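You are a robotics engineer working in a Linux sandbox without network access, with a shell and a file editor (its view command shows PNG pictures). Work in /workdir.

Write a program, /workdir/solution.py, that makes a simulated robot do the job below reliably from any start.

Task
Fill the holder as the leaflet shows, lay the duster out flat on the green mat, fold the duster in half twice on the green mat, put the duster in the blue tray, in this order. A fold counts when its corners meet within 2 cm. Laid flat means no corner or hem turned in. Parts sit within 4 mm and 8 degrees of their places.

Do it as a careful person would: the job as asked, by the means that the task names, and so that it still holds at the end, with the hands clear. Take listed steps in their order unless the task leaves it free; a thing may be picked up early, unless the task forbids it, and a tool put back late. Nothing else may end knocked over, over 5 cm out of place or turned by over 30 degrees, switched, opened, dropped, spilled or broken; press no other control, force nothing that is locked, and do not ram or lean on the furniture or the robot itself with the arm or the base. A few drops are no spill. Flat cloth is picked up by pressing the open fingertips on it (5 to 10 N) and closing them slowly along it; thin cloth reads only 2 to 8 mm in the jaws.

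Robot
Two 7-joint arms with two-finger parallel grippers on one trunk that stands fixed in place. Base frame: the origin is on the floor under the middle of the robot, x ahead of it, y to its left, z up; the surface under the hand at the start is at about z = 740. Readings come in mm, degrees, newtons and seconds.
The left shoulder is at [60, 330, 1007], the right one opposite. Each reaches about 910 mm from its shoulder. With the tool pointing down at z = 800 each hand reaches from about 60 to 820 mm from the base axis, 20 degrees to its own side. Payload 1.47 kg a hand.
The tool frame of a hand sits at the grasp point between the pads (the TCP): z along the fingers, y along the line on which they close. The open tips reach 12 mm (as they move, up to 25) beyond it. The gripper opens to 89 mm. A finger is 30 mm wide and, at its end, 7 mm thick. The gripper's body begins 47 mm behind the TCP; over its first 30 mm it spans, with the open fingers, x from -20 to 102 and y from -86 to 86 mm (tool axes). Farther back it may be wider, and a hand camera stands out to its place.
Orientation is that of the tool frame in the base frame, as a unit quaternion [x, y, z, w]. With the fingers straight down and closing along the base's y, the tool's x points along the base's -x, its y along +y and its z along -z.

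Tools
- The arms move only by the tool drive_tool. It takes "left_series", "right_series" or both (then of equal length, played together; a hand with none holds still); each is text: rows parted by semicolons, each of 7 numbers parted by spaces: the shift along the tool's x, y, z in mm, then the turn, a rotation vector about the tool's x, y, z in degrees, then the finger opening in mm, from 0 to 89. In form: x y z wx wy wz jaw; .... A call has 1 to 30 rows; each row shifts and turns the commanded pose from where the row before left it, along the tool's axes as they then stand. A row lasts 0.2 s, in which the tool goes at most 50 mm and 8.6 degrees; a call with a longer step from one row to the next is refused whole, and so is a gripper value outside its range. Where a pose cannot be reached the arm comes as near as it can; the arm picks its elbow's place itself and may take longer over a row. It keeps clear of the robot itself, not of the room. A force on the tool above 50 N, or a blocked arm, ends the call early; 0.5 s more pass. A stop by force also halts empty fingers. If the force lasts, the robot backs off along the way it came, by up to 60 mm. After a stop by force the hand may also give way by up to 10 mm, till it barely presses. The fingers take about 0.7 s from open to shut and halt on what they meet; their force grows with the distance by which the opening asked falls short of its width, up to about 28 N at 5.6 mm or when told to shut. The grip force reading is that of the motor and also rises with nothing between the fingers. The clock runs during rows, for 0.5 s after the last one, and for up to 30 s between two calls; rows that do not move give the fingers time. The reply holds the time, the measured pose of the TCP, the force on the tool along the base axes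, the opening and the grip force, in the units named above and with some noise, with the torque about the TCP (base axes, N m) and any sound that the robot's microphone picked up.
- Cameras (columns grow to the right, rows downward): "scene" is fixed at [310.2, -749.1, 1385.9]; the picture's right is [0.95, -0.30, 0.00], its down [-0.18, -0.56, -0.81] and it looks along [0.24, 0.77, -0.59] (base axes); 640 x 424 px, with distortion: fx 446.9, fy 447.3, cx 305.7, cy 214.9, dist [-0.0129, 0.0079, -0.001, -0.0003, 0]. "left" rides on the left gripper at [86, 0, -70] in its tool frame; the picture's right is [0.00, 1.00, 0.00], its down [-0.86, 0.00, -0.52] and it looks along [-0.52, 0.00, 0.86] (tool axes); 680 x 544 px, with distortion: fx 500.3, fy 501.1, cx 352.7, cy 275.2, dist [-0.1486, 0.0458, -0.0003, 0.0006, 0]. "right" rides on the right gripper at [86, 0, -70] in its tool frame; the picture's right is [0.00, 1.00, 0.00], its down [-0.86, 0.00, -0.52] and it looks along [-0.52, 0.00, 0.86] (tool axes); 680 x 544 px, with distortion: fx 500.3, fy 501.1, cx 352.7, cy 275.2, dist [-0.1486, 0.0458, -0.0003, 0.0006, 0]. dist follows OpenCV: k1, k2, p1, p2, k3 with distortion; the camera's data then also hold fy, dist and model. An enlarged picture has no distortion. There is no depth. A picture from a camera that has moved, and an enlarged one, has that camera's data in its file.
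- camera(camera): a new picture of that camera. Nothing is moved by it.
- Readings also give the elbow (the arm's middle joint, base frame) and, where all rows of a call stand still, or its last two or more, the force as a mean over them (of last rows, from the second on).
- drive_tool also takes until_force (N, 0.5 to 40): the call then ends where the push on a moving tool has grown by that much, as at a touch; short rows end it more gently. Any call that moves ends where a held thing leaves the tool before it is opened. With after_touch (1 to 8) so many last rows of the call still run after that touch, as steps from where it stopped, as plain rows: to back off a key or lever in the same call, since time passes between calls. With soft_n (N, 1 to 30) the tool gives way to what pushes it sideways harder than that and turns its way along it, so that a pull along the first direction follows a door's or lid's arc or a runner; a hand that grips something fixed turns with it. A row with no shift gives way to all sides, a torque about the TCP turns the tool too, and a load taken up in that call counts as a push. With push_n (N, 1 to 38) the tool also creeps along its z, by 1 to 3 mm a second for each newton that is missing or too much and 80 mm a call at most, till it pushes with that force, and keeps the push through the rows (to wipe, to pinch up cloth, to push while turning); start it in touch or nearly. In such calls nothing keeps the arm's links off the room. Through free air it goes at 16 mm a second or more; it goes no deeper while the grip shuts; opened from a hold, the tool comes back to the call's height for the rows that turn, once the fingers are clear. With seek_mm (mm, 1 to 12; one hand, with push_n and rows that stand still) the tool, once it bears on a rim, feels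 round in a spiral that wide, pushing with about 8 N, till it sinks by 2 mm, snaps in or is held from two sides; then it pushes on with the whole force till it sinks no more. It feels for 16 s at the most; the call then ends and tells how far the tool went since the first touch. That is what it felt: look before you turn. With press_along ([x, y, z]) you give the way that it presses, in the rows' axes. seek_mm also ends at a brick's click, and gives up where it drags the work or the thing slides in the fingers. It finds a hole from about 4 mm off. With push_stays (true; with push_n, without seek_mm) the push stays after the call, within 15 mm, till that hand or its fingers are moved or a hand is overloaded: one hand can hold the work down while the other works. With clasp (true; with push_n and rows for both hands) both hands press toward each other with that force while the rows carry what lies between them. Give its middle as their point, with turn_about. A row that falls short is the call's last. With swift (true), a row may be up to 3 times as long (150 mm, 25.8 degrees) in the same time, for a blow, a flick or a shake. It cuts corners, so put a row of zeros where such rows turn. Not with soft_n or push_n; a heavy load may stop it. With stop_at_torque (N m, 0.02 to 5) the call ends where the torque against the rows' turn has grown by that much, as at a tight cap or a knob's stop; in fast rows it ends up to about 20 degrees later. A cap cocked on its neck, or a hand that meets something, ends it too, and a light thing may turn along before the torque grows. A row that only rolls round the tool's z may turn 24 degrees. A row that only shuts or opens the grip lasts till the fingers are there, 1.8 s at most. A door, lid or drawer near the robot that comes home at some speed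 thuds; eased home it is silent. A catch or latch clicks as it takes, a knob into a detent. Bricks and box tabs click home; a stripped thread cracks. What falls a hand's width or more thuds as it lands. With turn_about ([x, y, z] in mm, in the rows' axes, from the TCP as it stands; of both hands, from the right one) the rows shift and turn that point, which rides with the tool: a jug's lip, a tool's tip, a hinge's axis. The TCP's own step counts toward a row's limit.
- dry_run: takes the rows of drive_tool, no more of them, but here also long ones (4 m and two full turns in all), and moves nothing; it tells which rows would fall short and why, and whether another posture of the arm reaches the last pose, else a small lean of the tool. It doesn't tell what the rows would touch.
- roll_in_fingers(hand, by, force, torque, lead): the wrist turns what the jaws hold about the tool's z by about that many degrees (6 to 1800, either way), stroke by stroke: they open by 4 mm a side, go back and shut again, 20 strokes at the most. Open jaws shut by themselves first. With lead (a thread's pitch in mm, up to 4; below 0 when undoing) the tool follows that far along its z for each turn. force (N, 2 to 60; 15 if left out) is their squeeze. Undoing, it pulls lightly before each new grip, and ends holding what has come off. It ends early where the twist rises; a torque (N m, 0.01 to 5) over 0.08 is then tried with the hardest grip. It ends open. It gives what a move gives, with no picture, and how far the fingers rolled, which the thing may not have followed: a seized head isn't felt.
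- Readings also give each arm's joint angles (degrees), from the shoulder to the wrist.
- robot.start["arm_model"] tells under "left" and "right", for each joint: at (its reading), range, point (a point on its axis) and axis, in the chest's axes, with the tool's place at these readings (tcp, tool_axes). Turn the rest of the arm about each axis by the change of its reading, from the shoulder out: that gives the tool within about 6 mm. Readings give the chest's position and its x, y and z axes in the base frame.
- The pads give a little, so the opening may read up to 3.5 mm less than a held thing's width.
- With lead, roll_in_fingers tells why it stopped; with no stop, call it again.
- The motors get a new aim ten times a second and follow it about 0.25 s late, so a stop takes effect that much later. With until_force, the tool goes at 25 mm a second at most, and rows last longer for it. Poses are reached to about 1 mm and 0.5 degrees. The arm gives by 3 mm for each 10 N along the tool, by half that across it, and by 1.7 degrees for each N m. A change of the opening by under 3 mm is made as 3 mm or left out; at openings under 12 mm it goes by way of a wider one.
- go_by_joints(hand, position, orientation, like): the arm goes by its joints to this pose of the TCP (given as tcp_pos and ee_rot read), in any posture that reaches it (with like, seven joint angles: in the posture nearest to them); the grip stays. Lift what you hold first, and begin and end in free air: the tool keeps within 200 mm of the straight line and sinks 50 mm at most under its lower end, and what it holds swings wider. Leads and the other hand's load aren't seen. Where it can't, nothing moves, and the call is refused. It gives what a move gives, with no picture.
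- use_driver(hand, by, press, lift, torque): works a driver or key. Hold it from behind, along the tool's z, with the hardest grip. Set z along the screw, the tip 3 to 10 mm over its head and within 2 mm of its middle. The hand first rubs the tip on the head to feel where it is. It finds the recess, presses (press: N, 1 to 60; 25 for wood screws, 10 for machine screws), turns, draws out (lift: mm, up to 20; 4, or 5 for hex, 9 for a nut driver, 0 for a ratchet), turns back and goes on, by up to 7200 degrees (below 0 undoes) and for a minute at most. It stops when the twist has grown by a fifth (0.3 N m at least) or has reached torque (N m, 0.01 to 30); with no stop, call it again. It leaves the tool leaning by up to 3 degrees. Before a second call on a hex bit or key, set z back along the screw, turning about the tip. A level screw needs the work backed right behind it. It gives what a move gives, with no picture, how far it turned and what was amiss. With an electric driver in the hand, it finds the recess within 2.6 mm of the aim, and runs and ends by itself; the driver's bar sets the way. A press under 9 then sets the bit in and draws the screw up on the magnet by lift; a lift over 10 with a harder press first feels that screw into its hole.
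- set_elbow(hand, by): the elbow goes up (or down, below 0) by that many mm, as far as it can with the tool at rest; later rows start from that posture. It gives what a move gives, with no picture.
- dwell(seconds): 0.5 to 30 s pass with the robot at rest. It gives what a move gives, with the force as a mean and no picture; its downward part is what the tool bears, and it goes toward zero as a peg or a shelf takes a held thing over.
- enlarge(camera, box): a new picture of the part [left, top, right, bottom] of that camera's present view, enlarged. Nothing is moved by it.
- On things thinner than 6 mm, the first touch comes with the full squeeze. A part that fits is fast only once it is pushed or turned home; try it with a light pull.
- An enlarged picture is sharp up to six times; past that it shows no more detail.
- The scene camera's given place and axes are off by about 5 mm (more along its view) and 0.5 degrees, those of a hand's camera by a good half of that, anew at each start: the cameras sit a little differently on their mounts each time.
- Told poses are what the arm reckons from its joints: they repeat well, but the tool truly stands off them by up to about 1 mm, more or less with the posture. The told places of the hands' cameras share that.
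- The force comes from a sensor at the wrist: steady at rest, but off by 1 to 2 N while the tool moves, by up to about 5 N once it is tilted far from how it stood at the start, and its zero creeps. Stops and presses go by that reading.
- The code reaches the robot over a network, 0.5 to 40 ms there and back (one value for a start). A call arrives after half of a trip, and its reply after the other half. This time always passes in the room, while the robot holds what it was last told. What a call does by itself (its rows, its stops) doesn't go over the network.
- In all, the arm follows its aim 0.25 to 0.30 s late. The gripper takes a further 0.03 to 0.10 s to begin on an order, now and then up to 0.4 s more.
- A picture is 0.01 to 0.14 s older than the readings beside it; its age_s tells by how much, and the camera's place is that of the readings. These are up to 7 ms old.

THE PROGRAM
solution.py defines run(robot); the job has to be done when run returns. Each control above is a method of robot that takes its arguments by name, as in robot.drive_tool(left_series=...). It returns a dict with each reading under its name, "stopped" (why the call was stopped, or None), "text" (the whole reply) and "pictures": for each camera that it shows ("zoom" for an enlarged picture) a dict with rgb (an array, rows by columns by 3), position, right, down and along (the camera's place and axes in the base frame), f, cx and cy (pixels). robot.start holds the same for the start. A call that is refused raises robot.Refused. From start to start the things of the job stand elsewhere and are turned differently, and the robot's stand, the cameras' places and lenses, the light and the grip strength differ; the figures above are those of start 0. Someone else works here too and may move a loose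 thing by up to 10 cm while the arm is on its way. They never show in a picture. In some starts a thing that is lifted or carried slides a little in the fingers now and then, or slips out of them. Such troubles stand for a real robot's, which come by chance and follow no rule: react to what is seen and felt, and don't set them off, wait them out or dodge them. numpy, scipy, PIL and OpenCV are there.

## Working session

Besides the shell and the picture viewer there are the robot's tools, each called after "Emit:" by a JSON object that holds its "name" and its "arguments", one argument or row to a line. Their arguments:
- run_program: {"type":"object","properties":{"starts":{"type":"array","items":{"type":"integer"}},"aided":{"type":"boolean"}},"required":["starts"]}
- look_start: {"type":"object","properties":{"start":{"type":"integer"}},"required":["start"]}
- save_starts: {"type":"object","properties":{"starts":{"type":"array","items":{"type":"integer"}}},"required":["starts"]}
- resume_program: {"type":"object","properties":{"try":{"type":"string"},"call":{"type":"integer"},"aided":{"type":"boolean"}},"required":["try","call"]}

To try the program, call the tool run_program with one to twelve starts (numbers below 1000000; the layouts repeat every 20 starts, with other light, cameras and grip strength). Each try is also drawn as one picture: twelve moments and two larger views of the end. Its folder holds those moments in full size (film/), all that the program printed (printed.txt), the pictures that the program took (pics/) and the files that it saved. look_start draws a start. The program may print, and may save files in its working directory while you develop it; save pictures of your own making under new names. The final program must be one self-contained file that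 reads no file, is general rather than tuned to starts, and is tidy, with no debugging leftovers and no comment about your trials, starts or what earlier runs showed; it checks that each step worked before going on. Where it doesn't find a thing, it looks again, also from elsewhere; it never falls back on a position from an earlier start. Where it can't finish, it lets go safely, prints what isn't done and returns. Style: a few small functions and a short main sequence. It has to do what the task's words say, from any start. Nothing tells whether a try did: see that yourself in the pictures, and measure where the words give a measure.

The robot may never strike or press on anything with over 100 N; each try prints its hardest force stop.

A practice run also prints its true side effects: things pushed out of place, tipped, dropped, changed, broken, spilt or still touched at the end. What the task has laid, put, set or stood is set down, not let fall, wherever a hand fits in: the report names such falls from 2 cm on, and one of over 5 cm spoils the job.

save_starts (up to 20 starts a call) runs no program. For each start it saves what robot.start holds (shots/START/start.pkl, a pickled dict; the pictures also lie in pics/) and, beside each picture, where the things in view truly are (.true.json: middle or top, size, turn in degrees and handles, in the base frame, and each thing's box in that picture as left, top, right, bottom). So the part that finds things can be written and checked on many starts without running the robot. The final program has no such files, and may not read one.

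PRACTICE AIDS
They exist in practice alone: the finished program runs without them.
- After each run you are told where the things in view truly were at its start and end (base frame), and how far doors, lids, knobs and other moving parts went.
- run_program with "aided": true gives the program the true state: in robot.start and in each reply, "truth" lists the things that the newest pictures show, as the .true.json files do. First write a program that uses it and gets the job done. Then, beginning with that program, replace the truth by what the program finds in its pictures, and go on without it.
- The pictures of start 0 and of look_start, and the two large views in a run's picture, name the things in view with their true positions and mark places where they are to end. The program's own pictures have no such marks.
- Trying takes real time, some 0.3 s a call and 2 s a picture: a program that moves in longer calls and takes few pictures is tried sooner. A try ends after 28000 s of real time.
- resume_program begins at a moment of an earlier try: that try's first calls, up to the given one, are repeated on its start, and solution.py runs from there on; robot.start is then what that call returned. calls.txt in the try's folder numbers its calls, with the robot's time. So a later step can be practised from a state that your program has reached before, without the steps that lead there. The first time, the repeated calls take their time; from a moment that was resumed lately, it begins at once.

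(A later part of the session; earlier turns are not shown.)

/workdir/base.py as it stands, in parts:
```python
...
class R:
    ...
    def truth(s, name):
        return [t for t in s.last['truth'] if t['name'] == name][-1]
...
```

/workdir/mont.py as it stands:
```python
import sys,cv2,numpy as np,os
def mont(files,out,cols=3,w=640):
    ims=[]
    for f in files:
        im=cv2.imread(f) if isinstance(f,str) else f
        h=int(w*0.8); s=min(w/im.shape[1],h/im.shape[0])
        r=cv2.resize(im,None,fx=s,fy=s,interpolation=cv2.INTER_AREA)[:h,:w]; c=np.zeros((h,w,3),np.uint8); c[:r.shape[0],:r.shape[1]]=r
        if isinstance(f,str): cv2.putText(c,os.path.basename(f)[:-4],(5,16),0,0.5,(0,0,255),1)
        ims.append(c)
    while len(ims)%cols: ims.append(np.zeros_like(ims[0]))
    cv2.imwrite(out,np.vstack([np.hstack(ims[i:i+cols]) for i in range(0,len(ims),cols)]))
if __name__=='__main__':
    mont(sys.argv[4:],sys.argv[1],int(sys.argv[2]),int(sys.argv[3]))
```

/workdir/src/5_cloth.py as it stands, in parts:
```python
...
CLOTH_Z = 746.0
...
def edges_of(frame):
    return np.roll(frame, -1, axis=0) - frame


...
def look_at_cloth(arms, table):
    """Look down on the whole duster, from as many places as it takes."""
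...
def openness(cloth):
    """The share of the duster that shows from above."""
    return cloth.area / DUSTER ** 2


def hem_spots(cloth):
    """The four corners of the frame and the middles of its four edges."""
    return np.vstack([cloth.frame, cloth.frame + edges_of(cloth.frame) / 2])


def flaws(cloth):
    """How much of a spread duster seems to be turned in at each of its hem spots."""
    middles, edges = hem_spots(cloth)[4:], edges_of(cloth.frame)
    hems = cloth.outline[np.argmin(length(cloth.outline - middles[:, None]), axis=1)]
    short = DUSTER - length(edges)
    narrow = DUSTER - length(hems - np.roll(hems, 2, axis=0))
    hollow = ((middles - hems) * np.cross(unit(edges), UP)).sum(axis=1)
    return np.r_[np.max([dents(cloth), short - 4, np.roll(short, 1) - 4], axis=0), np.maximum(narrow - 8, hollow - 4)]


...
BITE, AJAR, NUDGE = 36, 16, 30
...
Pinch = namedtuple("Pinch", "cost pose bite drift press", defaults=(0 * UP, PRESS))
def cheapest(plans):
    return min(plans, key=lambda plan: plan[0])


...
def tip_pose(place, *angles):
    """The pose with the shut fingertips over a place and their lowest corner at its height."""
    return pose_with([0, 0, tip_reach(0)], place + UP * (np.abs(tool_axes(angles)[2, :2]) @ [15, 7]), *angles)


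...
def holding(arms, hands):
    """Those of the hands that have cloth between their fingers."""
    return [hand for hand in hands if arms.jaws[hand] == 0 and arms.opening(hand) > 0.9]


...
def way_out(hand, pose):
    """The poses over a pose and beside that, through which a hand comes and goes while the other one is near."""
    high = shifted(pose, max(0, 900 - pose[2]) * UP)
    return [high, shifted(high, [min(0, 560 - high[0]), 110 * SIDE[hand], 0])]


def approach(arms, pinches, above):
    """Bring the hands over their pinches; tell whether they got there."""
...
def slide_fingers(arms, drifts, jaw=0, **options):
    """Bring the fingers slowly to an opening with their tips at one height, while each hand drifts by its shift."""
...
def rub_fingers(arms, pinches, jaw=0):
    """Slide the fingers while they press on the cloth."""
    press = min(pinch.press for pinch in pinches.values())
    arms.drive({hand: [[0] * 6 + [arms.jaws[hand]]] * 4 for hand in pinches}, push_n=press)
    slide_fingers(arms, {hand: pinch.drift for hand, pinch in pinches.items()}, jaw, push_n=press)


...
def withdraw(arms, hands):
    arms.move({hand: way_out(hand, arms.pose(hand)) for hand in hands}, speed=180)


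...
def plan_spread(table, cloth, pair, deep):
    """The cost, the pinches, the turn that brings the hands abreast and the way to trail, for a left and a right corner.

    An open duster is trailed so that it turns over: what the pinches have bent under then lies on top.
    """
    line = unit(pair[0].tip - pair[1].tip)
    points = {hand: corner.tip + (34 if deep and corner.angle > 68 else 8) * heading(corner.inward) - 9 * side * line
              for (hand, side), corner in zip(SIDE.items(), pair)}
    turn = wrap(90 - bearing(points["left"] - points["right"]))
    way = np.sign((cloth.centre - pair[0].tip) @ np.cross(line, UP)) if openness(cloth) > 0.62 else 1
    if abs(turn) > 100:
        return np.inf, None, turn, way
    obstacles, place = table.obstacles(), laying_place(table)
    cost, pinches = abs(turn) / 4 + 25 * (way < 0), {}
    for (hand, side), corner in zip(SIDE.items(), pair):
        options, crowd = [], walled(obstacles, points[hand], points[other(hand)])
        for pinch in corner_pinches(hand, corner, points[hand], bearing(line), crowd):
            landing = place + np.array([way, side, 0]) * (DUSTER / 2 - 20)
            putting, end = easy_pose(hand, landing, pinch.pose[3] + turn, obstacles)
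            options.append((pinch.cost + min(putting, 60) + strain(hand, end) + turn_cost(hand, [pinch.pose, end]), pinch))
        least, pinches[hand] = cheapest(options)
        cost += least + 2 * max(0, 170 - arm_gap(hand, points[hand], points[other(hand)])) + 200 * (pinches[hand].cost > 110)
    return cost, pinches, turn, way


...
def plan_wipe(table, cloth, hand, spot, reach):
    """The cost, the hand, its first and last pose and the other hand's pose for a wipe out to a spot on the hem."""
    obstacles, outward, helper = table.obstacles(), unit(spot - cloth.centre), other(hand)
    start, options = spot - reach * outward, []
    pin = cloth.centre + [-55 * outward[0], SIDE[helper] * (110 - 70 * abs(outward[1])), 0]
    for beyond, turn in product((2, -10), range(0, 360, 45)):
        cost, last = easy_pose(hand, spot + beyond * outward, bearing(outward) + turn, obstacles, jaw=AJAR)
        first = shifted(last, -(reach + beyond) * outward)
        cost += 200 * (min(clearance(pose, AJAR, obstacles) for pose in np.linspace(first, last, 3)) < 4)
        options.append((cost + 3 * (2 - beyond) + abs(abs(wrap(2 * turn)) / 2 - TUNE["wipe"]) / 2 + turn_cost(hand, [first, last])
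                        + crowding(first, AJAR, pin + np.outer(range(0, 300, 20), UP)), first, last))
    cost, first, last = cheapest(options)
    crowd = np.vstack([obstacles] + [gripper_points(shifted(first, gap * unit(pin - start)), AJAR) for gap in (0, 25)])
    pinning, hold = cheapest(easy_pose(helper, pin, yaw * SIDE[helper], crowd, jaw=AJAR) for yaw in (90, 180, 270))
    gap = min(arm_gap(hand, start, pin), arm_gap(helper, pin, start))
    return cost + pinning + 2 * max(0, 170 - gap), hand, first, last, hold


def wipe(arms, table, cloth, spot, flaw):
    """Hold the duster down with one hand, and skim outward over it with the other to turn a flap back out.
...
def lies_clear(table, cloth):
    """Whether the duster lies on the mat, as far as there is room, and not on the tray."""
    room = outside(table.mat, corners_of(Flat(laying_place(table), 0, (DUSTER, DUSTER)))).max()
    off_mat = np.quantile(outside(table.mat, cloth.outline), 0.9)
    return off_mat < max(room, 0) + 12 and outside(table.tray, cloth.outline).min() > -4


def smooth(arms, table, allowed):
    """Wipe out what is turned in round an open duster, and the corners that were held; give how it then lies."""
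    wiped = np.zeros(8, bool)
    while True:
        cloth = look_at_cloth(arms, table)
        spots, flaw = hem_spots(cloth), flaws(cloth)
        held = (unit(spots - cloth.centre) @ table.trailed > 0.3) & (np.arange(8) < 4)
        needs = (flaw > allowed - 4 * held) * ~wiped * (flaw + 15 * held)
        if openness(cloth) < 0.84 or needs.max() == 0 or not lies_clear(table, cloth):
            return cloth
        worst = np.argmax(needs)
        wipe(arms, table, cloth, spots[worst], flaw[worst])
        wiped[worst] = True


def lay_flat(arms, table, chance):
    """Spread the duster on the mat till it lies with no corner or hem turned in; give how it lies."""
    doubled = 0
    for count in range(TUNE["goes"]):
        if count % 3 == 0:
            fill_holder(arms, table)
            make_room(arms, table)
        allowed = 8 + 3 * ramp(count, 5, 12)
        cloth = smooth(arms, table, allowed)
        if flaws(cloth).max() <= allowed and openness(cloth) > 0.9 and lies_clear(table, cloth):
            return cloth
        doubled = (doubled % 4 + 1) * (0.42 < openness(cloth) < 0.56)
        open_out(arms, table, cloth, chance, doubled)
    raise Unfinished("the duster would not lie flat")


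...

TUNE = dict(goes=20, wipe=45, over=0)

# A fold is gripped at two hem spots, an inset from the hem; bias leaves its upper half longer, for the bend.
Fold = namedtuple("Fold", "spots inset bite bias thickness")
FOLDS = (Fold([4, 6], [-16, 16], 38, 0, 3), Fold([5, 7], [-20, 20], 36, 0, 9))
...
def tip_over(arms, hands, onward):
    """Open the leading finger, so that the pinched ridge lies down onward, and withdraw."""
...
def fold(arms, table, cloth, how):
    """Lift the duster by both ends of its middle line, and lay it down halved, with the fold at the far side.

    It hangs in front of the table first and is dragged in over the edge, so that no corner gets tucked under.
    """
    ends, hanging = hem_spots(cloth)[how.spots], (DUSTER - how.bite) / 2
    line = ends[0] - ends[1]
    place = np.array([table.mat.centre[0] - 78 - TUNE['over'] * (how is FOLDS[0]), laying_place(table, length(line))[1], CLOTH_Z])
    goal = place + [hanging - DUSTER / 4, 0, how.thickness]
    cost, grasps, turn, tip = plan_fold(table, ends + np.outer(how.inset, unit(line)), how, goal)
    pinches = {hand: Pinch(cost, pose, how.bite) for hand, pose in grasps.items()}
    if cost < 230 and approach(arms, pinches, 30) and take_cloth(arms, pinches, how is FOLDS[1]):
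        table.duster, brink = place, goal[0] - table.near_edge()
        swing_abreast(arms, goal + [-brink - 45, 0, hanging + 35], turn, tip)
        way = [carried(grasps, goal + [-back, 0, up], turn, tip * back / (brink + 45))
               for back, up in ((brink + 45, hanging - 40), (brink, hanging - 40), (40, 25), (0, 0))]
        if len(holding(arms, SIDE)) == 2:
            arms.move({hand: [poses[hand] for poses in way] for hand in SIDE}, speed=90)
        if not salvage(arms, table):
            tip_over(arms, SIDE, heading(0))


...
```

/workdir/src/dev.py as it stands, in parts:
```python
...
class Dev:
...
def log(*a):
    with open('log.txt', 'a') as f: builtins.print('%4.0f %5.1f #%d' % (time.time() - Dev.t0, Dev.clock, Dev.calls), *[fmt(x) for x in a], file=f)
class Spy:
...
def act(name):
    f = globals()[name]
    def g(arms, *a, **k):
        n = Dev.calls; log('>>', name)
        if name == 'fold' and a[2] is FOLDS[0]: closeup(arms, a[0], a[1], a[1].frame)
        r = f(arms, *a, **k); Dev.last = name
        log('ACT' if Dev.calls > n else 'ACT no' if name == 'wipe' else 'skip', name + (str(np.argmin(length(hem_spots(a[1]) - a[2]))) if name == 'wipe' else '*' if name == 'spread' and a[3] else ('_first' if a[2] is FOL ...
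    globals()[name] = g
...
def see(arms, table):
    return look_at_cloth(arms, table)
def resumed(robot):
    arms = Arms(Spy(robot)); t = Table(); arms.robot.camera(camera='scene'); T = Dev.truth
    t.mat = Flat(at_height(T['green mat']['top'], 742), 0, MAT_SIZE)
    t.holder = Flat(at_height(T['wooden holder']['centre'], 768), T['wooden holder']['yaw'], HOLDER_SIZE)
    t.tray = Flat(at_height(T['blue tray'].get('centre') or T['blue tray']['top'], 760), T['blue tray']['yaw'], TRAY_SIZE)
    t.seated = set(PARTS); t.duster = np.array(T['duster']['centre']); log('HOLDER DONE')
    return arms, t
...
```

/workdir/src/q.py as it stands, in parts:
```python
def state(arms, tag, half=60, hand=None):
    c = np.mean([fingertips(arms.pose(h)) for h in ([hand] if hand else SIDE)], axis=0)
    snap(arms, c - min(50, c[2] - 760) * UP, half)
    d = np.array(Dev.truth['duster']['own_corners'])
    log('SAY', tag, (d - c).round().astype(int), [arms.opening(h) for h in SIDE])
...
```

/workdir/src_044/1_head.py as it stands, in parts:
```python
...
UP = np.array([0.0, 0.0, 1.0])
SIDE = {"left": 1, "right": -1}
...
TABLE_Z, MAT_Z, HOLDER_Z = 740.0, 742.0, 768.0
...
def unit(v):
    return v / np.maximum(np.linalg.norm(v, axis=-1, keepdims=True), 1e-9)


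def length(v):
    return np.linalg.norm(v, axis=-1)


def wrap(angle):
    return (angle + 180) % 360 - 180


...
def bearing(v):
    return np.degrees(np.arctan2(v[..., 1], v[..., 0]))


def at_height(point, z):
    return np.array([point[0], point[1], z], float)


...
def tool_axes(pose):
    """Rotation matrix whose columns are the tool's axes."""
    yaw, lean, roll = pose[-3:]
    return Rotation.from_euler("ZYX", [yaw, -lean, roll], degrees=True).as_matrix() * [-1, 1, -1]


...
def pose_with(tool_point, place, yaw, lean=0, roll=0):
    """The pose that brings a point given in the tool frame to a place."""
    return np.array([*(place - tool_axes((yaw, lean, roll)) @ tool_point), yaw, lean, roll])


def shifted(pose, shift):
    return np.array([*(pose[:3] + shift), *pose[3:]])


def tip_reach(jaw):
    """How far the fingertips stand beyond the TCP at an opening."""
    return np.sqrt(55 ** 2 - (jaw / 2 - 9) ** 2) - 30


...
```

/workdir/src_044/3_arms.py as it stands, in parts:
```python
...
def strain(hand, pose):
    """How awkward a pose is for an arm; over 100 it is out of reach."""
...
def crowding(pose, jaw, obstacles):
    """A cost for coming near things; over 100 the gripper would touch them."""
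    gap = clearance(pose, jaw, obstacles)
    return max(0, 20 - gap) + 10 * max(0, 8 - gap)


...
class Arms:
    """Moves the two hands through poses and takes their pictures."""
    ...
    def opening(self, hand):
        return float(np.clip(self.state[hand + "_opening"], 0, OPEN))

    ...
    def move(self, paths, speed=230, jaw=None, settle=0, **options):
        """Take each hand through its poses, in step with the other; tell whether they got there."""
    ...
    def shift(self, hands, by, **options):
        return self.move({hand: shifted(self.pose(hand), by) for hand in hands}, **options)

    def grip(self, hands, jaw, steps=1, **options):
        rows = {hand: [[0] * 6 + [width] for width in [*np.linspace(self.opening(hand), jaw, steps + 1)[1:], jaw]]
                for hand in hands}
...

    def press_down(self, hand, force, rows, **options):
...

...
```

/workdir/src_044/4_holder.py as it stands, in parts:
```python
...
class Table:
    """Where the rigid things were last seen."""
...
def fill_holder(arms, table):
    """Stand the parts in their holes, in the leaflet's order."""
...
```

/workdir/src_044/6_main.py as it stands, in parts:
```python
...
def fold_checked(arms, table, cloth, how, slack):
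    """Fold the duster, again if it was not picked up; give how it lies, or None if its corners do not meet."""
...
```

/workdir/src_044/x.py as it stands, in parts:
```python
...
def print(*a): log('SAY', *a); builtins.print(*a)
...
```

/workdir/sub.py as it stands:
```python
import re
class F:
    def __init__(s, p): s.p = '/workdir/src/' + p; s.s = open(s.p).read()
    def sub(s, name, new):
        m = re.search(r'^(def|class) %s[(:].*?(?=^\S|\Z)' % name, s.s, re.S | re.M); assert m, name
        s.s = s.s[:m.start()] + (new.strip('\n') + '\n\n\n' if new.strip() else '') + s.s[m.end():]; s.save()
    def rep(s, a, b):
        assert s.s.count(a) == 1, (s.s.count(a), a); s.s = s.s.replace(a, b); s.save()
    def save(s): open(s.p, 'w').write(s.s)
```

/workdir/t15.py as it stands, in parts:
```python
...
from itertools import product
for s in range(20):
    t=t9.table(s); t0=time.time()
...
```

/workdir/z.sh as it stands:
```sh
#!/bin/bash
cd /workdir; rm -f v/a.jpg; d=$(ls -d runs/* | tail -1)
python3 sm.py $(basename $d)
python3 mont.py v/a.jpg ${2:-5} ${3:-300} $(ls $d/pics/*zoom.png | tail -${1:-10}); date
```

Emit:
{"name": "resume_program", "arguments": {
  "try": "044_start123",
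  "call": 175,
  "aided": true
}}

```text
start 123: the program ran to its end; ended at 517 s after 84 calls; force stops 0; side effects: none; picture: runs/052_start123/film.png
truly, at the start (base frame, mm): wooden holder middle [716.0, -7.0, 753.0], turned -84.0 degrees; spray bottle middle [468.0, 69.0, 799.0], turned -14.0 degrees; glue stick middle [553.0, -24.0, 786.0], turned -6.0 degrees; grease pot middle [505.0, -101.0, 766.0], turned -39.0 degrees; oil bottle middle [363.0, 134.0, 790.0], turned -144.0 degrees; nozzle tube middle [641.0, 97.0, 774.0], turned -147.0 degrees; duster middle [498.0, 218.0, 758.0], its own corners [[581.0, 281.0, 741.0], [567.0, 190.0, 757.0], [416.0, 181.0, 742.0], [417.0, 275.0, 745.0]], 25% lying open; green mat top [497.0, -48.0, 742.0], turned -90.0 degrees; blue tray top [574.0, -269.0, 745.0], turned -175.0 degrees; blue tray middle [574.0, -269.0, 752.0], turned -175.0 degrees
truly, at the end (base frame, mm): wooden holder middle [717.0, -7.0, 753.0], turned -84.0 degrees; spray bottle middle [707.0, 85.0, 806.0], turned 35.0 degrees; glue stick middle [712.0, 40.0, 793.0], turned -36.0 degrees; grease pot middle [716.0, -10.0, 773.0], turned -59.0 degrees; oil bottle middle [722.0, -64.0, 798.0], turned -154.0 degrees; nozzle tube middle [728.0, -103.0, 781.0], turned -86.0 degrees; duster middle [350.0, -12.0, 742.0], its own corners [[310.0, 111.0, 713.0], [287.0, 108.0, 725.0], [294.0, -113.0, 704.0], [303.0, -149.0, 716.0]], 45% lying open; green mat top [497.0, -48.0, 742.0], turned -90.0 degrees
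```

```bash
cd /workdir; ./z.sh 13 5 340
```

```text
== 052_start123 pokes 0 seats 0 ups 0 stops 0 notes 0; end 1094s
95 #4 p1 f[4,4,4,3,-2,2,-3,2] own[[-7,-6,12 -2,-5,-1 1,3,10 -1,-1,0]]
!SAY hang [[21,132,-119],[5,126,-126],[-17,-140,-120],[12,-128,-125]] (2.40 2.90)
!SAY tilt25 [[23,168,-53],[6,163,-63],[-14,-78,-169],[10,-68,-168]] (2.40 2.90)
!SAY tilt0 [[20,133,-119],[4,125,-125],[-16,-140,-120],[12,-128,-124]] (2.40 2.90)
!SAY tilt-18 [[19,91,-154],[2,82,-158],[-23,-169,-71],[16,-154,-80]] (2.40 2.90)
!SAY tilt0 [[18,133,-119],[2,126,-125],[-17,-140,-120],[11,-127,-125]] (2.40 2.90)
!SAY annealed [[19,133,-119],[4,125,-126],[-18,-140,-120],[12,-128,-125]] (2.40 2.90)
!SAY shaken [[18,133,-119],[2,126,-126],[-18,-140,-119],[10,-128,-124]] (2.40 2.90)
(2.4 2.9) 240>fold_first 50 #33 p2 d[2,7,3,3] e[139,281,138,278] GAP[[-5,-9,5],[1,-5,12]]
!SAY 0.50 2.90 [[306,110,736],[297,95,741],[295,-134,746],[309,-147,740]]
!SAY 0.20 4.80 [[304,95,732],[302,88,745],[288,-128,738],[303,-140,735]]
!SAY 0.80 2.90 [[304,118,734],[300,116,744],[292,-116,750],[301,-140,735]]
!SAY 0.35 3.20 [[293,92,717],[286,86,727],[289,-111,713],[301,-135,717]]
!SAY 0.65 2.40 [[309,111,713],[287,108,725],[283,-89,713],[301,-141,716]]
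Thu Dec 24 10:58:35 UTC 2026
```

View /workdir/v/a.jpg

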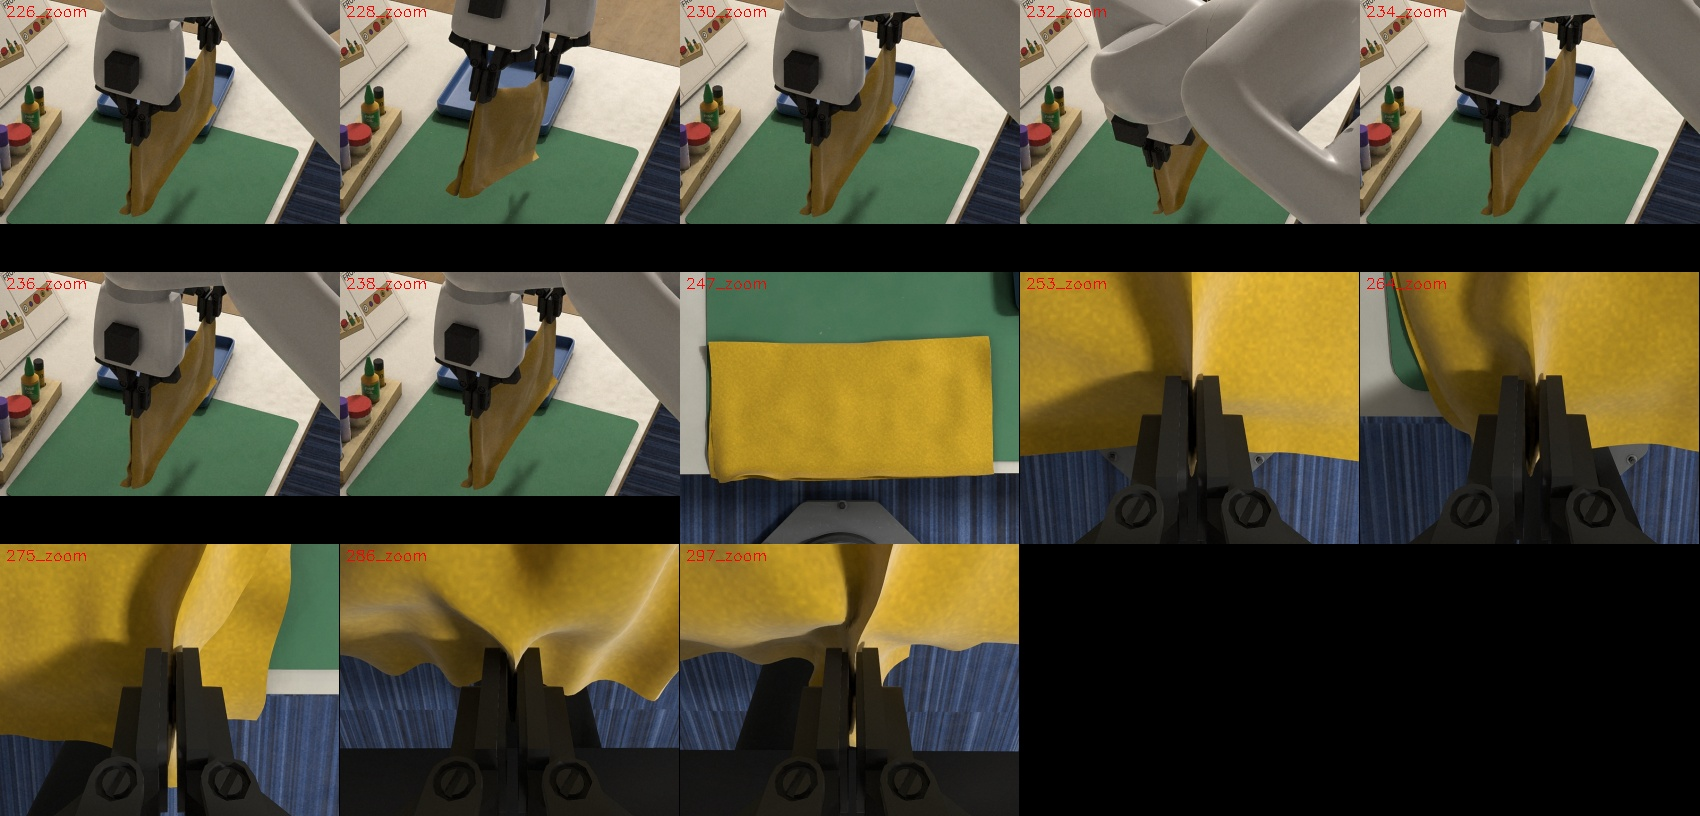

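```bash
cd /workdir; cat t18.py; grep -n -A22 ">> wipe" runs/044_start120/log.txt | sed -n 1,24p | sed -E 's/ q \[[^]]*\]//' | cut -c1-150
```

```text
import sys, glob, re, json, numpy as np, collections
rows = []
for d in sorted(sum((glob.glob(f'runs/{a}*') for a in sys.argv[1:]), [])):
    try: L = open(d + '/log.txt').read().split('\n')
    except OSError: continue
    prev = None; blk = []
    for l in L:
        blk.append(l)
        if 'SEEN' in l:
            w = l.split('SEEN')[1].split(); cur = (int(w[0][1:]), float(w[2]), w[4])
            k = [i for i, b in enumerate(blk) if 'push_stays' in b]
            if prev and k and any('ACT wipe' in b for b in blk):
                P = lambda b: [np.array(json.loads(x)) for x in re.findall(r'\[[^]]*\]', b)[:2]] + [float(re.search(r' w ([\d.]+)', b).group(1))]
                b = blk[k[0] + 1]
                if ' mv ' in b and 'touch' not in b:
                    h = b.split(' mv ')[1][0]; e, F, jaw = P(b); s = P([x for x in blk[:k[0]] if f' mv {h} ' in x][-1])[0]
                    a = abs((np.degrees(np.arctan2(*(e - s)[1::-1])) - e[3] + 90) % 180 - 90)
                    m = re.search(r'ACT wipe(\d)', ' '.join(blk)); 
                    try: n = int(m.group(1)); fl = (json.loads(prev[2])[n], json.loads(cur[2])[n])
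                    except Exception: fl = (0, 0)
                    rows.append((d[5:8], round(a / 45) * 45, int(np.hypot(*e[4:]) > 8), round(jaw / 4) * 4, np.hypot(*F[:2]), F[2], cur[1] - prev[1], *fl))
            prev = cur; blk = []
G = collections.defaultdict(list)
for r in rows: G[r[:4]].append(r[4:])
for k in sorted(G):
    v = np.array(G[k]); bad = v[:, 2] < -0.045; f = v[:, 0] > 1.6
    print(k, 'n', len(v), 'force', f.sum(), 'bad', bad.sum(), 'bad&force', (bad & f).sum(), 'needed', (v[:, 3] > 8).sum(), 'fixed', ((v[:, 3] > 8) & (v[:, 4] <= 8)).sum(), 'spoilt', ((v[:, 3] <= 8) & (v[:, 4] > 8)).sum())
272: 458 249.7 #131 >> wipe
273- 463 254.4 #132   mv l [485.0,181.3,900.2,90.0,-0.0,0.2] F [0.2,-0.4,0.0] w 15.70
274- 463 254.4 #132   mv r [560.2,-196.5,898.7,-89.3,0.6,-0.4] F [0.2,0.1,0.2] w 16.00
275- 465 256.4 #133   mv l [483.9,70.7,781.6,90.1,0.0,0.3] F [0.0,-0.1,-0.4] w 15.70
276- 465 256.4 #133   mv r [620.6,-85.0,783.6,-90.2,-0.4,0.2] F [-0.1,0.1,0.1] w 16.00
277- 465 256.4 #133 approach {right:(0 [620.6,-85.5,770.3,270.4,0.0,0.0] 16 [0.0,0.0,0.0] 6.50) left:(0 [484.9,70.6,770.3,90.0,0.0,0.0] 16 [0.0,0.0,0.
278- 468 257.8 #134   mv l [485.4,71.0,768.7,90.1,-0.2,-0.2] F [0.0,0.1,0.8] w 15.70 until_force
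279- 468 257.8 #134   mv r [621.3,-85.7,774.7,-89.5,0.0,0.2] F [0.0,0.2,-0.1] w 16.00 until_force
280- 468 257.8 #134   mv touch
281- 471 259.0 #135   mv l [486.2,70.2,768.4,90.1,-0.2,-0.2] F [-2.5,1.8,9.7] w 16.00 push_n press_along push_stays
282- 476 260.8 #136   mv r [663.0,-126.8,770.3,-89.4,-0.2,0.0] F [-2.3,2.6,0.2] w 16.00
283- 479 262.0 #137   mv r [645.9,-111.1,775.6,-89.6,0.0,0.2] F [-0.1,0.2,0.0] w 16.00
284- 482 263.1 #138   mv l [485.2,70.4,862.3,90.2,-0.2,-0.3] F [0.0,-0.1,-0.4] w 15.70
285- 482 263.1 #138   mv r [646.7,-110.3,876.1,-89.5,-0.2,0.0] F [-0.1,0.2,0.1] w 16.00
286- 483 264.8 #139   mv l [486.8,180.7,901.2,90.1,-0.1,-0.4] F [0.4,0.2,0.0] w 15.70
287- 483 264.8 #139   mv r [559.7,-219.9,900.0,-89.5,-0.1,0.1] F [0.0,0.1,0.2] w 16.00
288- 483 264.8 #139 ACT wipe3 None
289- 486 268.4 #140   mv l [431.1,398.7,1060.9,179.9,-15.2,-0.3] F [0.2,-0.2,-0.3] w 15.70
290- 486 268.4 #140   mv r [430.7,-400.0,1060.8,-180.0,-15.1,0.1] F [0.4,0.4,-0.1] w 16.00
291- 491 273.0 #142   mv l [430.0,10.0,1106.3,-179.8,-30.6,-0.1] F [-0.1,-0.3,0.0] w 88.80
292- 491 273.0 #142   mv r [430.0,-400.1,1060.2,179.9,-15.1,-0.0] F [0.0,0.0,0.1] w 88.30
293- 492 273.0 #143 TRUE  [[658,125,756],[402,130,743],[420,-138,743],[680,-132,743]] open 0.90 top 756.00 sides [256,269,260,258]
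294- 492 273.0 #143 SEEN p32 area 0.92 flaws [6,9,5,9,1,3,1,3] dents [4,9,2,9] edges [265,275,266,266] frame [[661,131],[397,137],[421,-137],[687,-135
--
```

```bash
cd /workdir; python3 t18.py 034 044; cat > t20.py <<'E'
import sys, glob, re, json, numpy as np
for d in sorted(sum((glob.glob(f'runs/{a}*') for a in sys.argv[1:]), [])):
    L = open(d + '/log.txt').read().split('\n'); act = ''; prev = 0; out = []; way = ''
    for l in L:
        if ' ACT ' in l: act = l.split(' ACT ')[1].split()[0]
        if 'HELD' in l: way = '-' if l.strip().endswith('-') else '+'
        if 'TRUE' in l: c = np.array(json.loads(re.search(r'\[\[.*?\]\]', l).group()))
        if 'SEEN' in l:
            w = l.split('SEEN')[1].split(); a = float(w[2]); fl = json.loads(w[4])
            if act.startswith('spread') and a > 0.84:
                m = c.mean(0); c = c[np.argsort(np.arctan2(*(c - m).T[1::-1]) % (2 * np.pi))]
                sh = (np.linalg.norm((c[0] - c[2])[:2]) - np.linalg.norm((c[1] - c[3])[:2])) / 1.414
                out.append('%d%s%d %s f%s/%d z%s sh%d' % (prev * 100, way, a * 100, w[0], ','.join(map(str, fl[:4])), max(fl[4:]), ','.join(map(str, c[:, 2] - 743)), sh))
            prev = a; act = ''
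    print(d[14:], ' | '.join(out))
E
python3 t20.py 044
```

```text
('034', 45, 1, 16) n 7 force 0 bad 0 bad&force 0 needed 4 fixed 1 spoilt 1
('034', 90, 0, 16) n 59 force 13 bad 11 bad&force 11 needed 42 fixed 21 spoilt 6
('034', 90, 1, 16) n 17 force 6 bad 4 bad&force 3 needed 15 fixed 5 spoilt 1
('034', 90, 1, 20) n 1 force 1 bad 1 bad&force 1 needed 1 fixed 0 spoilt 0
('044', 0, 0, 16) n 59 force 23 bad 12 bad&force 10 needed 42 fixed 14 spoilt 7
('044', 0, 1, 16) n 7 force 2 bad 1 bad&force 1 needed 6 fixed 1 spoilt 0
('044', 45, 0, 16) n 45 force 5 bad 3 bad&force 3 needed 30 fixed 14 spoilt 3
('044', 45, 1, 16) n 22 force 0 bad 0 bad&force 0 needed 14 fixed 5 spoilt 0
('044', 90, 1, 16) n 1 force 0 bad 0 bad&force 0 needed 1 fixed 1 spoilt 0
120 83+98 p31 f6,4,3,7/-2 z13,1,0,0 sh1 | 50+98 p48 f10,2,12,4/0 z0,6,0,0 sh-18 | 96+93 p52 f8,8,7,11/4 z11,8,8,11 sh8 | 90+93 p58 f11,3,13,11/1 z4,5,0,0 sh-5 | 91+93 p65 f9,9,10,10/5 z9,12,14,9 sh4
122 40+93 p31 f16,6,5,9/0 z18,3,0,13 sh-15 | 82+94 p48 f8,6,5,5/1 z14,3,0,0 sh-19 | 93+90 p51 f15,15,5,12/9 z11,0,8,14 sh16 | 89+93 p57 f8,8,7,7/3 z13,3,0,12 sh-1
123 77-94 p33 f5,4,7,7/3 z12,-1,12,0 sh-5
124 79-97 p32 f3,21,2,9/-3 z4,16,9,12 sh22 | 71+98 p48 f11,5,5,2/-2 z2,0,0,2 sh-5 | 90+95 p55 f9,8,2,10/0 z13,12,0,18 sh5 | 54+95 p60 f8,4,10,2/0 z0,0,0,12 sh5 | 94+93 p63 f4,11,14,18/-2 z12,17,0,0 sh-26 | 91+97 p70 f8,3,13,4/-2 z9,0,6,14 sh-8
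125 34+95 p27 f6,4,7,7/0 z2,10,5,0 sh10 | 91+91 p35 f3,23,14,14/8 z1,11,5,1 sh7 | 92+98 p41 f8,4,2,1/-1 z0,0,8,11 sh-3 | 46+88 p59 f19,14,8,19/10 z2,15,4,0 sh18 | 91+95 p64 f7,7,4,5/0 z5,0,11,13 sh0 | 97+94 p68 f8,8,3,10/5 z15,13,0,0 sh8
128 39+86 p27 f16,16,17,17/22 z27,2,-1,20 sh27 | 91+96 p34 f5,3,16,2/-1 z4,2,0,13 sh-10 | 94+98 p39 f3,8,2,15/-1 z0,11,0,8 sh17 | 95+94 p44 f9,9,12,5/2 z0,-11,0,13 sh1 | 94-93 p48 f5,14,14,12/4 z0,9,25,-2 sh1 | 93-90 p49 f26,26,18,18/19 z0,11,9,11 sh29 | 81-95 p52 f9,8,5,5/2 z13,12,4,0 sh-14
130 73+86 p34 f24,24,29,29/25 z15,7,5,1 sh10 | 96+97 p37 f4,3,3,2/0 z7,-3,-1,11 sh-2 | 68+96 p53 f4,7,5,7/1 z2,0,4,18 sh14 | 96+97 p54 f2,3,7,4/-2 z5,0,-7,11 sh-4
131 95+97 p33 f4,13,1,12/-2 z13,5,5,15 sh12 | 96-85 p37 f30,30,24,24/22 z0,9,20,8 sh21 | 51+89 p45 f7,5,43,9/5 z0,0,4,6 sh-64 | 90+94 p54 f10,4,8,4/2 z12,0,6,11 sh-17 | 76-95 p65 f8,5,19,2/-1 z2,0,13,7 sh-22
135 63+94 p31 f6,9,5,2/-1 z5,12,0,10 sh-5 | 95+96 p33 f8,10,3,8/-2 z0,9,6,14 sh9 | 54+95 p46 f3,5,6,10/-1 z6,10,2,9 sh14 | 93+95 p53 f5,2,8,8/0 z0,0,0,14 sh3
137 43+95 p33 f15,7,8,8/0 z15,0,9,14 sh-11
138 23+87 p26 f12,5,17,17/26 z15,0,2,0 sh0 | 83+95 p30 f6,6,7,7/1 z12,0,1,14 sh-1 | 60+98 p42 f1,3,1,3/-4 z9,7,10,1 sh3 | 66+96 p60 f7,7,5,3/1 z13,18,10,13 sh-2
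139 75+94 p48 f4,3,19,9/0 z0,0,0,17 sh-20 | 95+94 p51 f8,6,21,4/3 z9,0,9,14 sh-31 | 97-94 p58 f19,4,4,8/2 z0,15,3,0 sh-6 | 89+85 p61 f4,23,44,44/15 z2,9,13,12 sh20 | 83+95 p64 f3,11,5,15/1 z2,0,0,0 sh20 | 95+96 p70 f10,3,15,5/0 z14,0,8,13 sh-23 | 92+89 p74 f10,8,43,43/11 z0,0,0,18 sh24
```

```bash
cd /workdir; cat > t21.py <<'E'
import sys, glob, re, json, numpy as np
R=[]
for d in sorted(sum((glob.glob(f'runs/{a}*') for a in sys.argv[1:]), [])):
    L = open(d + '/log.txt').read().split('\n'); act = ''; prev = None
    for l in L:
        if ' ACT ' in l: act = l.split(' ACT ')[1].split()[0]
        if 'TRUE' in l: c = np.array(json.loads(re.search(r'\[\[.*?\]\]', l).group()))
        if 'SEEN' in l:
            fr = np.array(json.loads(l.split('frame')[1]))
            if act == 'fold_first' and prev is not None:
                p, pf = prev; o = np.argsort(np.arctan2(*(p - p.mean(0)).T[1::-1]) % (2 * np.pi)); p = p[o]; q = c[o]
                N = lambda v: np.linalg.norm(v[:2])
                sh = (N(p[0] - p[2]) - N(p[1] - p[3])) / 1.414; shf = (N(pf[0] - pf[2]) - N(pf[1] - pf[3])) / 1.414
                a, b = q[1] - q[0], q[2] - q[3]
                if N(a) < 60: print(d[5:].replace('_start', ' '), 'sh %d seen %d' % (sh, shf), 'hems far %d near %d' % (N(p[0] - p[3]), N(p[1] - p[2])), 's %.1f c %.1f' % ((a[1] + b[1]) / 2, (b[1] - a[1]) / 2), 'dx', a[0], b[0], 'out %d' % N(fr[1] - fr[2]), 'after', int(N(q[0] - q[3])), int(N(q[1] - q[2]))); R.append((sh, shf, (a[1] + b[1]) / 2, a[0] - b[0]))
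            prev = (c, fr); act = ''
R=np.array(R); print(np.corrcoef(R.T).round(2)); 
for k in (0,1): x=np.linalg.lstsq(R[:,[k]],R[:,2],rcond=None)[0]; print(x, (R[:,2]-R[:,[k]]@x).std())
E
python3 t21.py 034 044
```

```text
034 101 sh 4 seen 4 hems far 267 near 257 s -6.5 c 1.5 dx 1 0 out 284 after 274 271
034 102 sh -3 seen -14 hems far 271 near 256 s -0.5 c 3.5 dx -23 -29 out 282 after 275 268
034 103 sh 7 seen 2 hems far 264 near 266 s -7.0 c 5.0 dx -1 0 out 281 after 277 267
034 103 sh 7 seen 3 hems far 273 near 272 s -7.0 c 4.0 dx -1 -4 out 282 after 279 271
034 106 sh 10 seen 8 hems far 274 near 273 s -1.0 c 0.0 dx -1 0 out 285 after 276 276
034 106 sh 0 seen 0 hems far 275 near 274 s 1.5 c 1.5 dx -2 0 out 283 after 277 274
034 107 sh -12 seen -10 hems far 268 near 274 s 6.0 c 0.0 dx 2 4 out 287 after 276 276
034 107 sh 17 seen 19 hems far 260 near 259 s -14.5 c 2.5 dx -3 4 out 291 after 273 268
034 109 sh -5 seen 3 hems far 270 near 271 s 2.0 c 4.0 dx -3 1 out 276 after 277 269
034 112 sh 12 seen 21 hems far 255 near 268 s -3.0 c 1.0 dx -6 -1 out 283 after 274 272
034 113 sh 0 seen -1 hems far 272 near 273 s 3.5 c 1.5 dx 1 0 out 281 after 278 275
034 113 sh -1 seen -5 hems far 272 near 276 s 2.0 c 1.0 dx 8 -1 out 285 after 279 277
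034 114 sh 3 seen 5 hems far 273 near 276 s 0.0 c 1.0 dx -2 4 out 279 after 278 276
034 114 sh 3 seen 11 hems far 267 near 266 s 0.0 c 4.0 dx -1 1 out 279 after 275 267
034 116 sh 0 seen 7 hems far 270 near 277 s -0.5 c 0.5 dx -2 -1 out 280 after 277 276
034 119 sh 3 seen -3 hems far 265 near 268 s 0.0 c 2.0 dx 11 -1 out 281 after 274 270
044 120 sh -11 seen -16 hems far 263 near 271 s 2.0 c 1.0 dx -2 -3 out 282 after 276 274
044 120 sh 23 seen 15 hems far 271 near 259 s -11.0 c 6.0 dx 2 7 out 290 after 277 265
044 122 sh -10 seen -6 hems far 268 near 266 s 7.5 c 3.5 dx 0 -2 out 280 after 278 271
044 122 sh 3 seen 7 hems far 271 near 273 s -1.0 c 1.0 dx -1 3 out 277 after 276 274
044 123 sh 3 seen 9 hems far 263 near 268 s -7.0 c 3.0 dx -6 2 out 282 after 274 268
044 124 sh -2 seen -6 hems far 270 near 269 s 14.5 c 1.5 dx 4 -30 out 291 after 274 271
044 125 sh 13 seen 13 hems far 260 near 275 s -1.5 c -0.5 dx -3 -2 out 280 after 275 276
044 128 sh -11 seen -1 hems far 272 near 267 s 8.0 c 3.0 dx 8 4 out 284 after 275 269
044 130 sh 2 seen 5 hems far 273 near 276 s 2.5 c 1.5 dx -1 -3 out 278 after 278 275
044 130 sh -7 seen -6 hems far 273 near 273 s 5.5 c 2.5 dx -4 -3 out 283 after 279 274
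044 131 sh -14 seen -8 hems far 266 near 263 s 12.0 c 3.0 dx 2 2 out 284 after 273 267
044 135 sh -6 seen -10 hems far 274 near 263 s 2.5 c 1.5 dx 1 0 out 282 after 275 272
044 135 sh -5 seen -2 hems far 273 near 271 s 5.5 c 2.5 dx 1 1 out 279 after 276 271
044 137 sh 0 seen 5 hems far 269 near 270 s 3.0 c 3.0 dx 0 -3 out 283 after 277 271
044 138 sh -7 seen -8 hems far 270 near 273 s 4.5 c 1.5 dx 5 0 out 283 after 278 275
044 138 sh 3 seen 4 hems far 266 near 274 s -6.0 c -1.0 dx 0 3 out 284 after 274 276
[[ 1.    0.84 -0.8  -0.26]
 [ 0.84  1.   -0.65 -0.46]
 [-0.8  -0.65  1.    0.55]
 [-0.26 -0.46  0.55  1.  ]]
[-0.5473995] 3.6923068407246964
[-0.4074977] 4.642862291885328
```

```bash
cd /workdir; cat sm.py | head -60; grep -n "class Table" -A22 src/*.py | cut -c1-150 | head -40
```

```text
import sys, glob, re, json, numpy as np
for d in sorted(sum((glob.glob(f'/workdir/runs/{a}*') for a in sys.argv[1:] if a[0] != '-'), [])):
    L = open(d + '/log.txt').read().split('\n'); k = next((i for i, l in enumerate(L) if 'HOLDER DONE' in l), 0)
    H = '\n'.join(L[:k]); out = [f"== {d.split('/')[-1]} pokes {H.count('press_along')} seats {H.count(' seat ')} ups {H.count('turn_up')} stops {H.count('STOP')} notes {H.count('NOTE')}; end {L[-2].split()[0]}s\n"]
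    own = None; rest = L[k + 1:]
    for i, l in enumerate(rest):
        m = re.match(r' *\d+ +[\d.]+ #(\d+) +(.*)', l)
        if not m:
            if l.strip() and not l.startswith('  '): out.append(l[:100] + '\n')
            continue
        n, t = m.groups()
        if t.startswith('TRUE'): own = np.array(json.loads(re.search(r'\[\[.*\]\]', t).group()))
        elif t.startswith('SEEN'):
            w = t.split(); a = float(w[3]); last = next((o for o in out[::-1] if o.startswith('>')), ''); nxt = next((x for x in rest[i:] if '>> ' in x), '')
            s = f"{a*100:.0f}"; fr = np.array(json.loads(w[11])); long = False
            if 'fold' in last or 'put' in last:
                long = True; s += f" #{n} {w[1]} d{w[7]} e{w[9]}"
                if own is not None:
                    if 'first' in last:
                        o = own[np.argsort(-own[:, 1])]; prs = [p[np.argsort(p[:, 2])] for p in (o[:2], o[2:])]
                        s += ' GAP' + str([(p[1] - p[0]).tolist() for p in prs]).replace(' ', '')
                    else:
                        o = own[np.argsort(own[:, 2])]; s += ' GAP %.0f ' % np.linalg.norm(own - own[:, None], axis=2).max() + str((o[1:] - o[0]).tolist()).replace(' ', '')
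            elif a > 0.74 and ('-v' in sys.argv or 'wipe' not in nxt and ('-q' not in sys.argv or 'spread' not in nxt)):
                long = True; s += f" #{n} {w[1]} f{w[5]}"
                if own is not None: s += ' own' + str([(own[np.argmin(np.linalg.norm(own[:, :2] - q, axis=1))] - [*q, 743]).tolist() for q in fr]).replace(' ', '').replace('],[', ' ')
            out.append(s + ('\n' if long else ' '))
        elif t.startswith('ACT'): out.append('>' + t[4:].replace(' True', '').replace(' None', '').replace('spread', 'S').replace('drag_out', 'D').replace('wipe', 'w')[:60] + ' ')
        elif t.startswith('HELD'): out.append(re.sub(r'(\.\d)0', r'\1', t[5:]).strip() if '-q' not in sys.argv else '')
        elif t.startswith(("STOP", "NOTE", "SAY")) and "guard" not in t: out.append('!' + re.sub(r'stopped in row \d+|; the comm.*', '', t)[:110] + ("\n" if t.startswith("SAY") and "pinch " not in t else " "))
        elif t.startswith('pinch') and t.endswith('False'): out.append('!miss ')
    print(re.sub(r'!STOP +\((l|r)\w+ hand\): the held thing left the tool', '!LOST', ''.join(out)).replace('!SAY pinch ', 'P').replace('>S False', 's').rstrip())
src/4_holder.py:7:class Table:
src/4_holder.py-8-    """Where the rigid things were last seen."""
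src/4_holder.py-9-
src/4_holder.py-10-    def __init__(self):
src/4_holder.py-11-        self.mat = self.tray = self.holder = self.duster = None
src/4_holder.py-12-        self.stances = {}
src/4_holder.py-13-        self.seated, self.handled = set(), set()
src/4_holder.py-14-        self.heap = np.zeros((0, 3))
src/4_holder.py-15-        self.trailed = np.zeros(3)
src/4_holder.py-16-        self.goes, self.nudged = 0, False
src/4_holder.py-17-
src/4_holder.py-18-    def hole(self, part):
src/4_holder.py-19-        return self.holder.centre + part.hole * heading(self.holder.yaw)
src/4_holder.py-20-
src/4_holder.py-21-    def stance(self, part):
src/4_holder.py-22-        return Stance(self.hole(part) - HOLE_DEPTH * UP, UP) if part in self.seated else self.stances.get(part)
src/4_holder.py-23-
src/4_holder.py-24-    def spots(self, centre, half):
src/4_holder.py-25-        """Places on the table round a centre, clear of the duster."""
src/4_holder.py-26-        spots = grid(at_height(centre, MAT_Z), half, 3).reshape(-1, 3)
src/4_holder.py-27-        room, _ = cKDTree(self.heap[:, :2]).query(spots[:, :2])
src/4_holder.py-28-        return spots[(spots[:, 0] > self.near_edge()) & (room > 18)]
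src/4_holder.py-29-
```

```bash
cd /workdir; python3 - <<'E'
from sub import F
f=F('5_cloth.py')
f.rep(" - TUNE['over'] * (how is FOLDS[0]),", ","); f.rep("TUNE = dict(goes=20, wipe=45, over=0)\n\n", ""); f.rep('range(TUNE["goes"])', 'range(20)')
f.rep("product((2, -10), range(0, 360, 45))", "product((2, -10), range(45, 360, 90))")
f.rep(''' + abs(abs(wrap(2 * turn)) / 2 - TUNE["wipe"]) / 2 + turn_cost''', " + turn_cost")
f.rep("short - 4, np.roll(short, 1) - 4]", "short - 8, np.roll(short, 1) - 8]")
f.sub('smooth', '''
def smooth(arms, table, allowed):
    """Wipe out what is turned in round an open duster; give how it then lies."""
    wiped = np.zeros(8, bool)
    while True:
        cloth = look_at_cloth(arms, table)
        flaw = flaws(cloth) * ~wiped
        if openness(cloth) < 0.84 or flaw.max() <= allowed or not lies_clear(table, cloth):
            return cloth
        wipe(arms, table, cloth, hem_spots(cloth)[np.argmax(flaw)], flaw.max())
        wiped[np.argmax(flaw)] = True
''')
E
cat > src/p.py <<'E'
RNG = np.random.default_rng(); V = dict(n=0)
def corner_side(cloth): return np.sign(np.mean(Dev.truth['duster']['own_corners'], axis=0)[1] - cloth.centre[1])
def tow(arms, table, cloth, kind):
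    side = corner_side(cloth); k = 3 if kind != 'side' else 2 if side > 0 else 0
    edge, outward = hem_spots(cloth)[4 + k], np.cross(unit(edges_of(cloth.frame)[k]), UP)
    if kind == 'hem': edge = edge + 42 * side * unit(edges_of(cloth.frame)[3])
    obstacles, plans = table.obstacles(), []
    for hand, flip in product(SIDE, (-90, 90)):
        grasp = tip_pose(edge - 8 * outward, bearing(outward) + flip, 0, 0)
        path = [shifted(grasp, a * outward + b * UP) for a, b in ((-5, 35), (25, 35), (50, 15), (60, 8))]
        plans.append((max(strain(hand, p) + crowding(p, BITE, obstacles) for p in [grasp, *path]), hand, grasp, path))
    cost, hand, grasp, path = cheapest(plans)
    if cost < 150 and approach(arms, {hand: Pinch(0, grasp, BITE)}, 25):
        for level in (5, 2):
            arms.move({hand: shifted(grasp, 20 * UP)}, jaw=BITE, settle=2)
            arms.move({hand: shifted(grasp, (MAT_Z + level - CLOTH_Z) * UP)}, speed=25, until_force=2)
            slide_fingers(arms, {hand: -11 * outward})
            arms.shift([hand], 18 * UP, speed=60)
            if holding(arms, [hand]): break
        log('SAY', 'pinch', arms.opening(hand))
        if holding(arms, [hand]): arms.move({hand: path}, speed=70)
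        tip_over(arms, [hand], outward)
        log('ACT', 'put_' + kind, None); Dev.last = 'fold'
def probe(arms, table, cloth):
    side = corner_side(cloth); k = 1 if side > 0 else 2; f = cloth.frame
    c, u, v = f[k], unit(f[k ^ 1] - f[k]), unit(f[3 - k] - f[k])
    hand = 'left' if c[1] > 0 else 'right'
    axes = tool_axes((180, 15, -15 * side)); point = [-14 * np.sign(axes[2, 0]), -6 * np.sign(axes[2, 1]), tip_reach(0)]
    own = (np.array(Dev.truth['duster']['own_corners']) - c) @ np.array([u, v, UP]).T
    zs = []
    for n, m in enumerate((60, 40, 28, 22, 18, 14, 10, 6, 2, -8)):
        pose = pose_with(point, c + m * (u + v), 180, 15, -15 * side)
        if n == 0 and not approach(arms, {hand: Pinch(0, pose, 0)}, 25): return
        arms.move({hand: [shifted(arms.pose(hand), (pose[2] + 16 - arms.pose(hand)[2]) * UP), shifted(pose, 16 * UP), shifted(pose, 3 * UP)]}, speed=80)
        arms.press_down(hand, 4, 6)
        zs.append(arms.pose(hand)[2] - pose[2] + 4)
    log('SAY', 'Z', np.array(zs) - zs[-1], own[np.argsort(own[:, 2]), :2].round().astype(int))
    withdraw(arms, [hand])
_pd = pinch_doubled
def pinch_doubled(arms, pinches):
    if V['n'] == 0: return _pd(arms, pinches)
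    near, far = sorted(pinches, key=lambda hand: pinches[hand].pose[0])
    inward = unit(at_height(pinches[far].pose[:3] - pinches[near].pose[:3], 0))
    arms.move({far: way_out(far, arms.pose(far))[:1] + [shifted(way_out(far, arms.pose(far))[1], [0, 80 * SIDE[far], 0])]})
    for along in (85, 42):
        p = pinches[near]._replace(pose=shifted(pinches[near].pose, along * inward), bite=30)
        arms.move({near: shifted(p.pose, 26 * UP)}, jaw=30)
        arms.move({near: [shifted(p.pose, 14 * UP), shifted(p.pose, -16 * UP)]}, speed=25, until_force=3)
        rub_fingers(arms, {near: p}); log('SAY', 'pinch', arms.opening(near))
        arms.shift([near], 5 * UP, speed=60); arms.grip([near], 30); arms.shift([near], 22 * UP)
    arms.move({near: shifted(pinches[near].pose, 30 * UP)})
    arms.move({far: way_out(far, pinches[far].pose)[::-1] + [shifted(pinches[far].pose, 30 * UP)]})
    return _pd(arms, {h: p._replace(bite=26) for h, p in pinches.items()})
def run(robot):
    Dev.limit = LIMIT
    try:
        if RESUME: arms, table = resumed(robot)
        else:
            arms, table = Arms(Spy(robot)), Table(); fill_holder(arms, table); log('HOLDER DONE')
        chance = np.random.default_rng(0)
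        while True:
            if RESUME: cloth = see(arms, table)
            else: cloth = fold_checked(arms, table, lay_flat(arms, table, chance), FOLDS[0], 4)
            if cloth is None: continue
            V['n'] = 1 if RESUME else int(RNG.integers(2)); log('SAY', 'N%d' % V['n'])
            fold(arms, table, cloth, FOLDS[1]); cloth = see(arms, table)
            for n, kind in enumerate(RNG.permutation(['mid', 'hem', 'side'])[:2]):
                own = np.array(Dev.truth['duster']['own_corners'])
                if length(own - own[:, None]).max() > 60: break
                tow(arms, table, cloth, str(kind)); cloth = see(arms, table)
                if n == 0: probe(arms, table, cloth)
            if RESUME: break
    except Exception:
        import traceback; log(traceback.format_exc()[-500:])
    log('DONE')
RESUME, LIMIT = True, 2300
E
./build.sh p
```

```text
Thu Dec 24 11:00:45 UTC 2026
```

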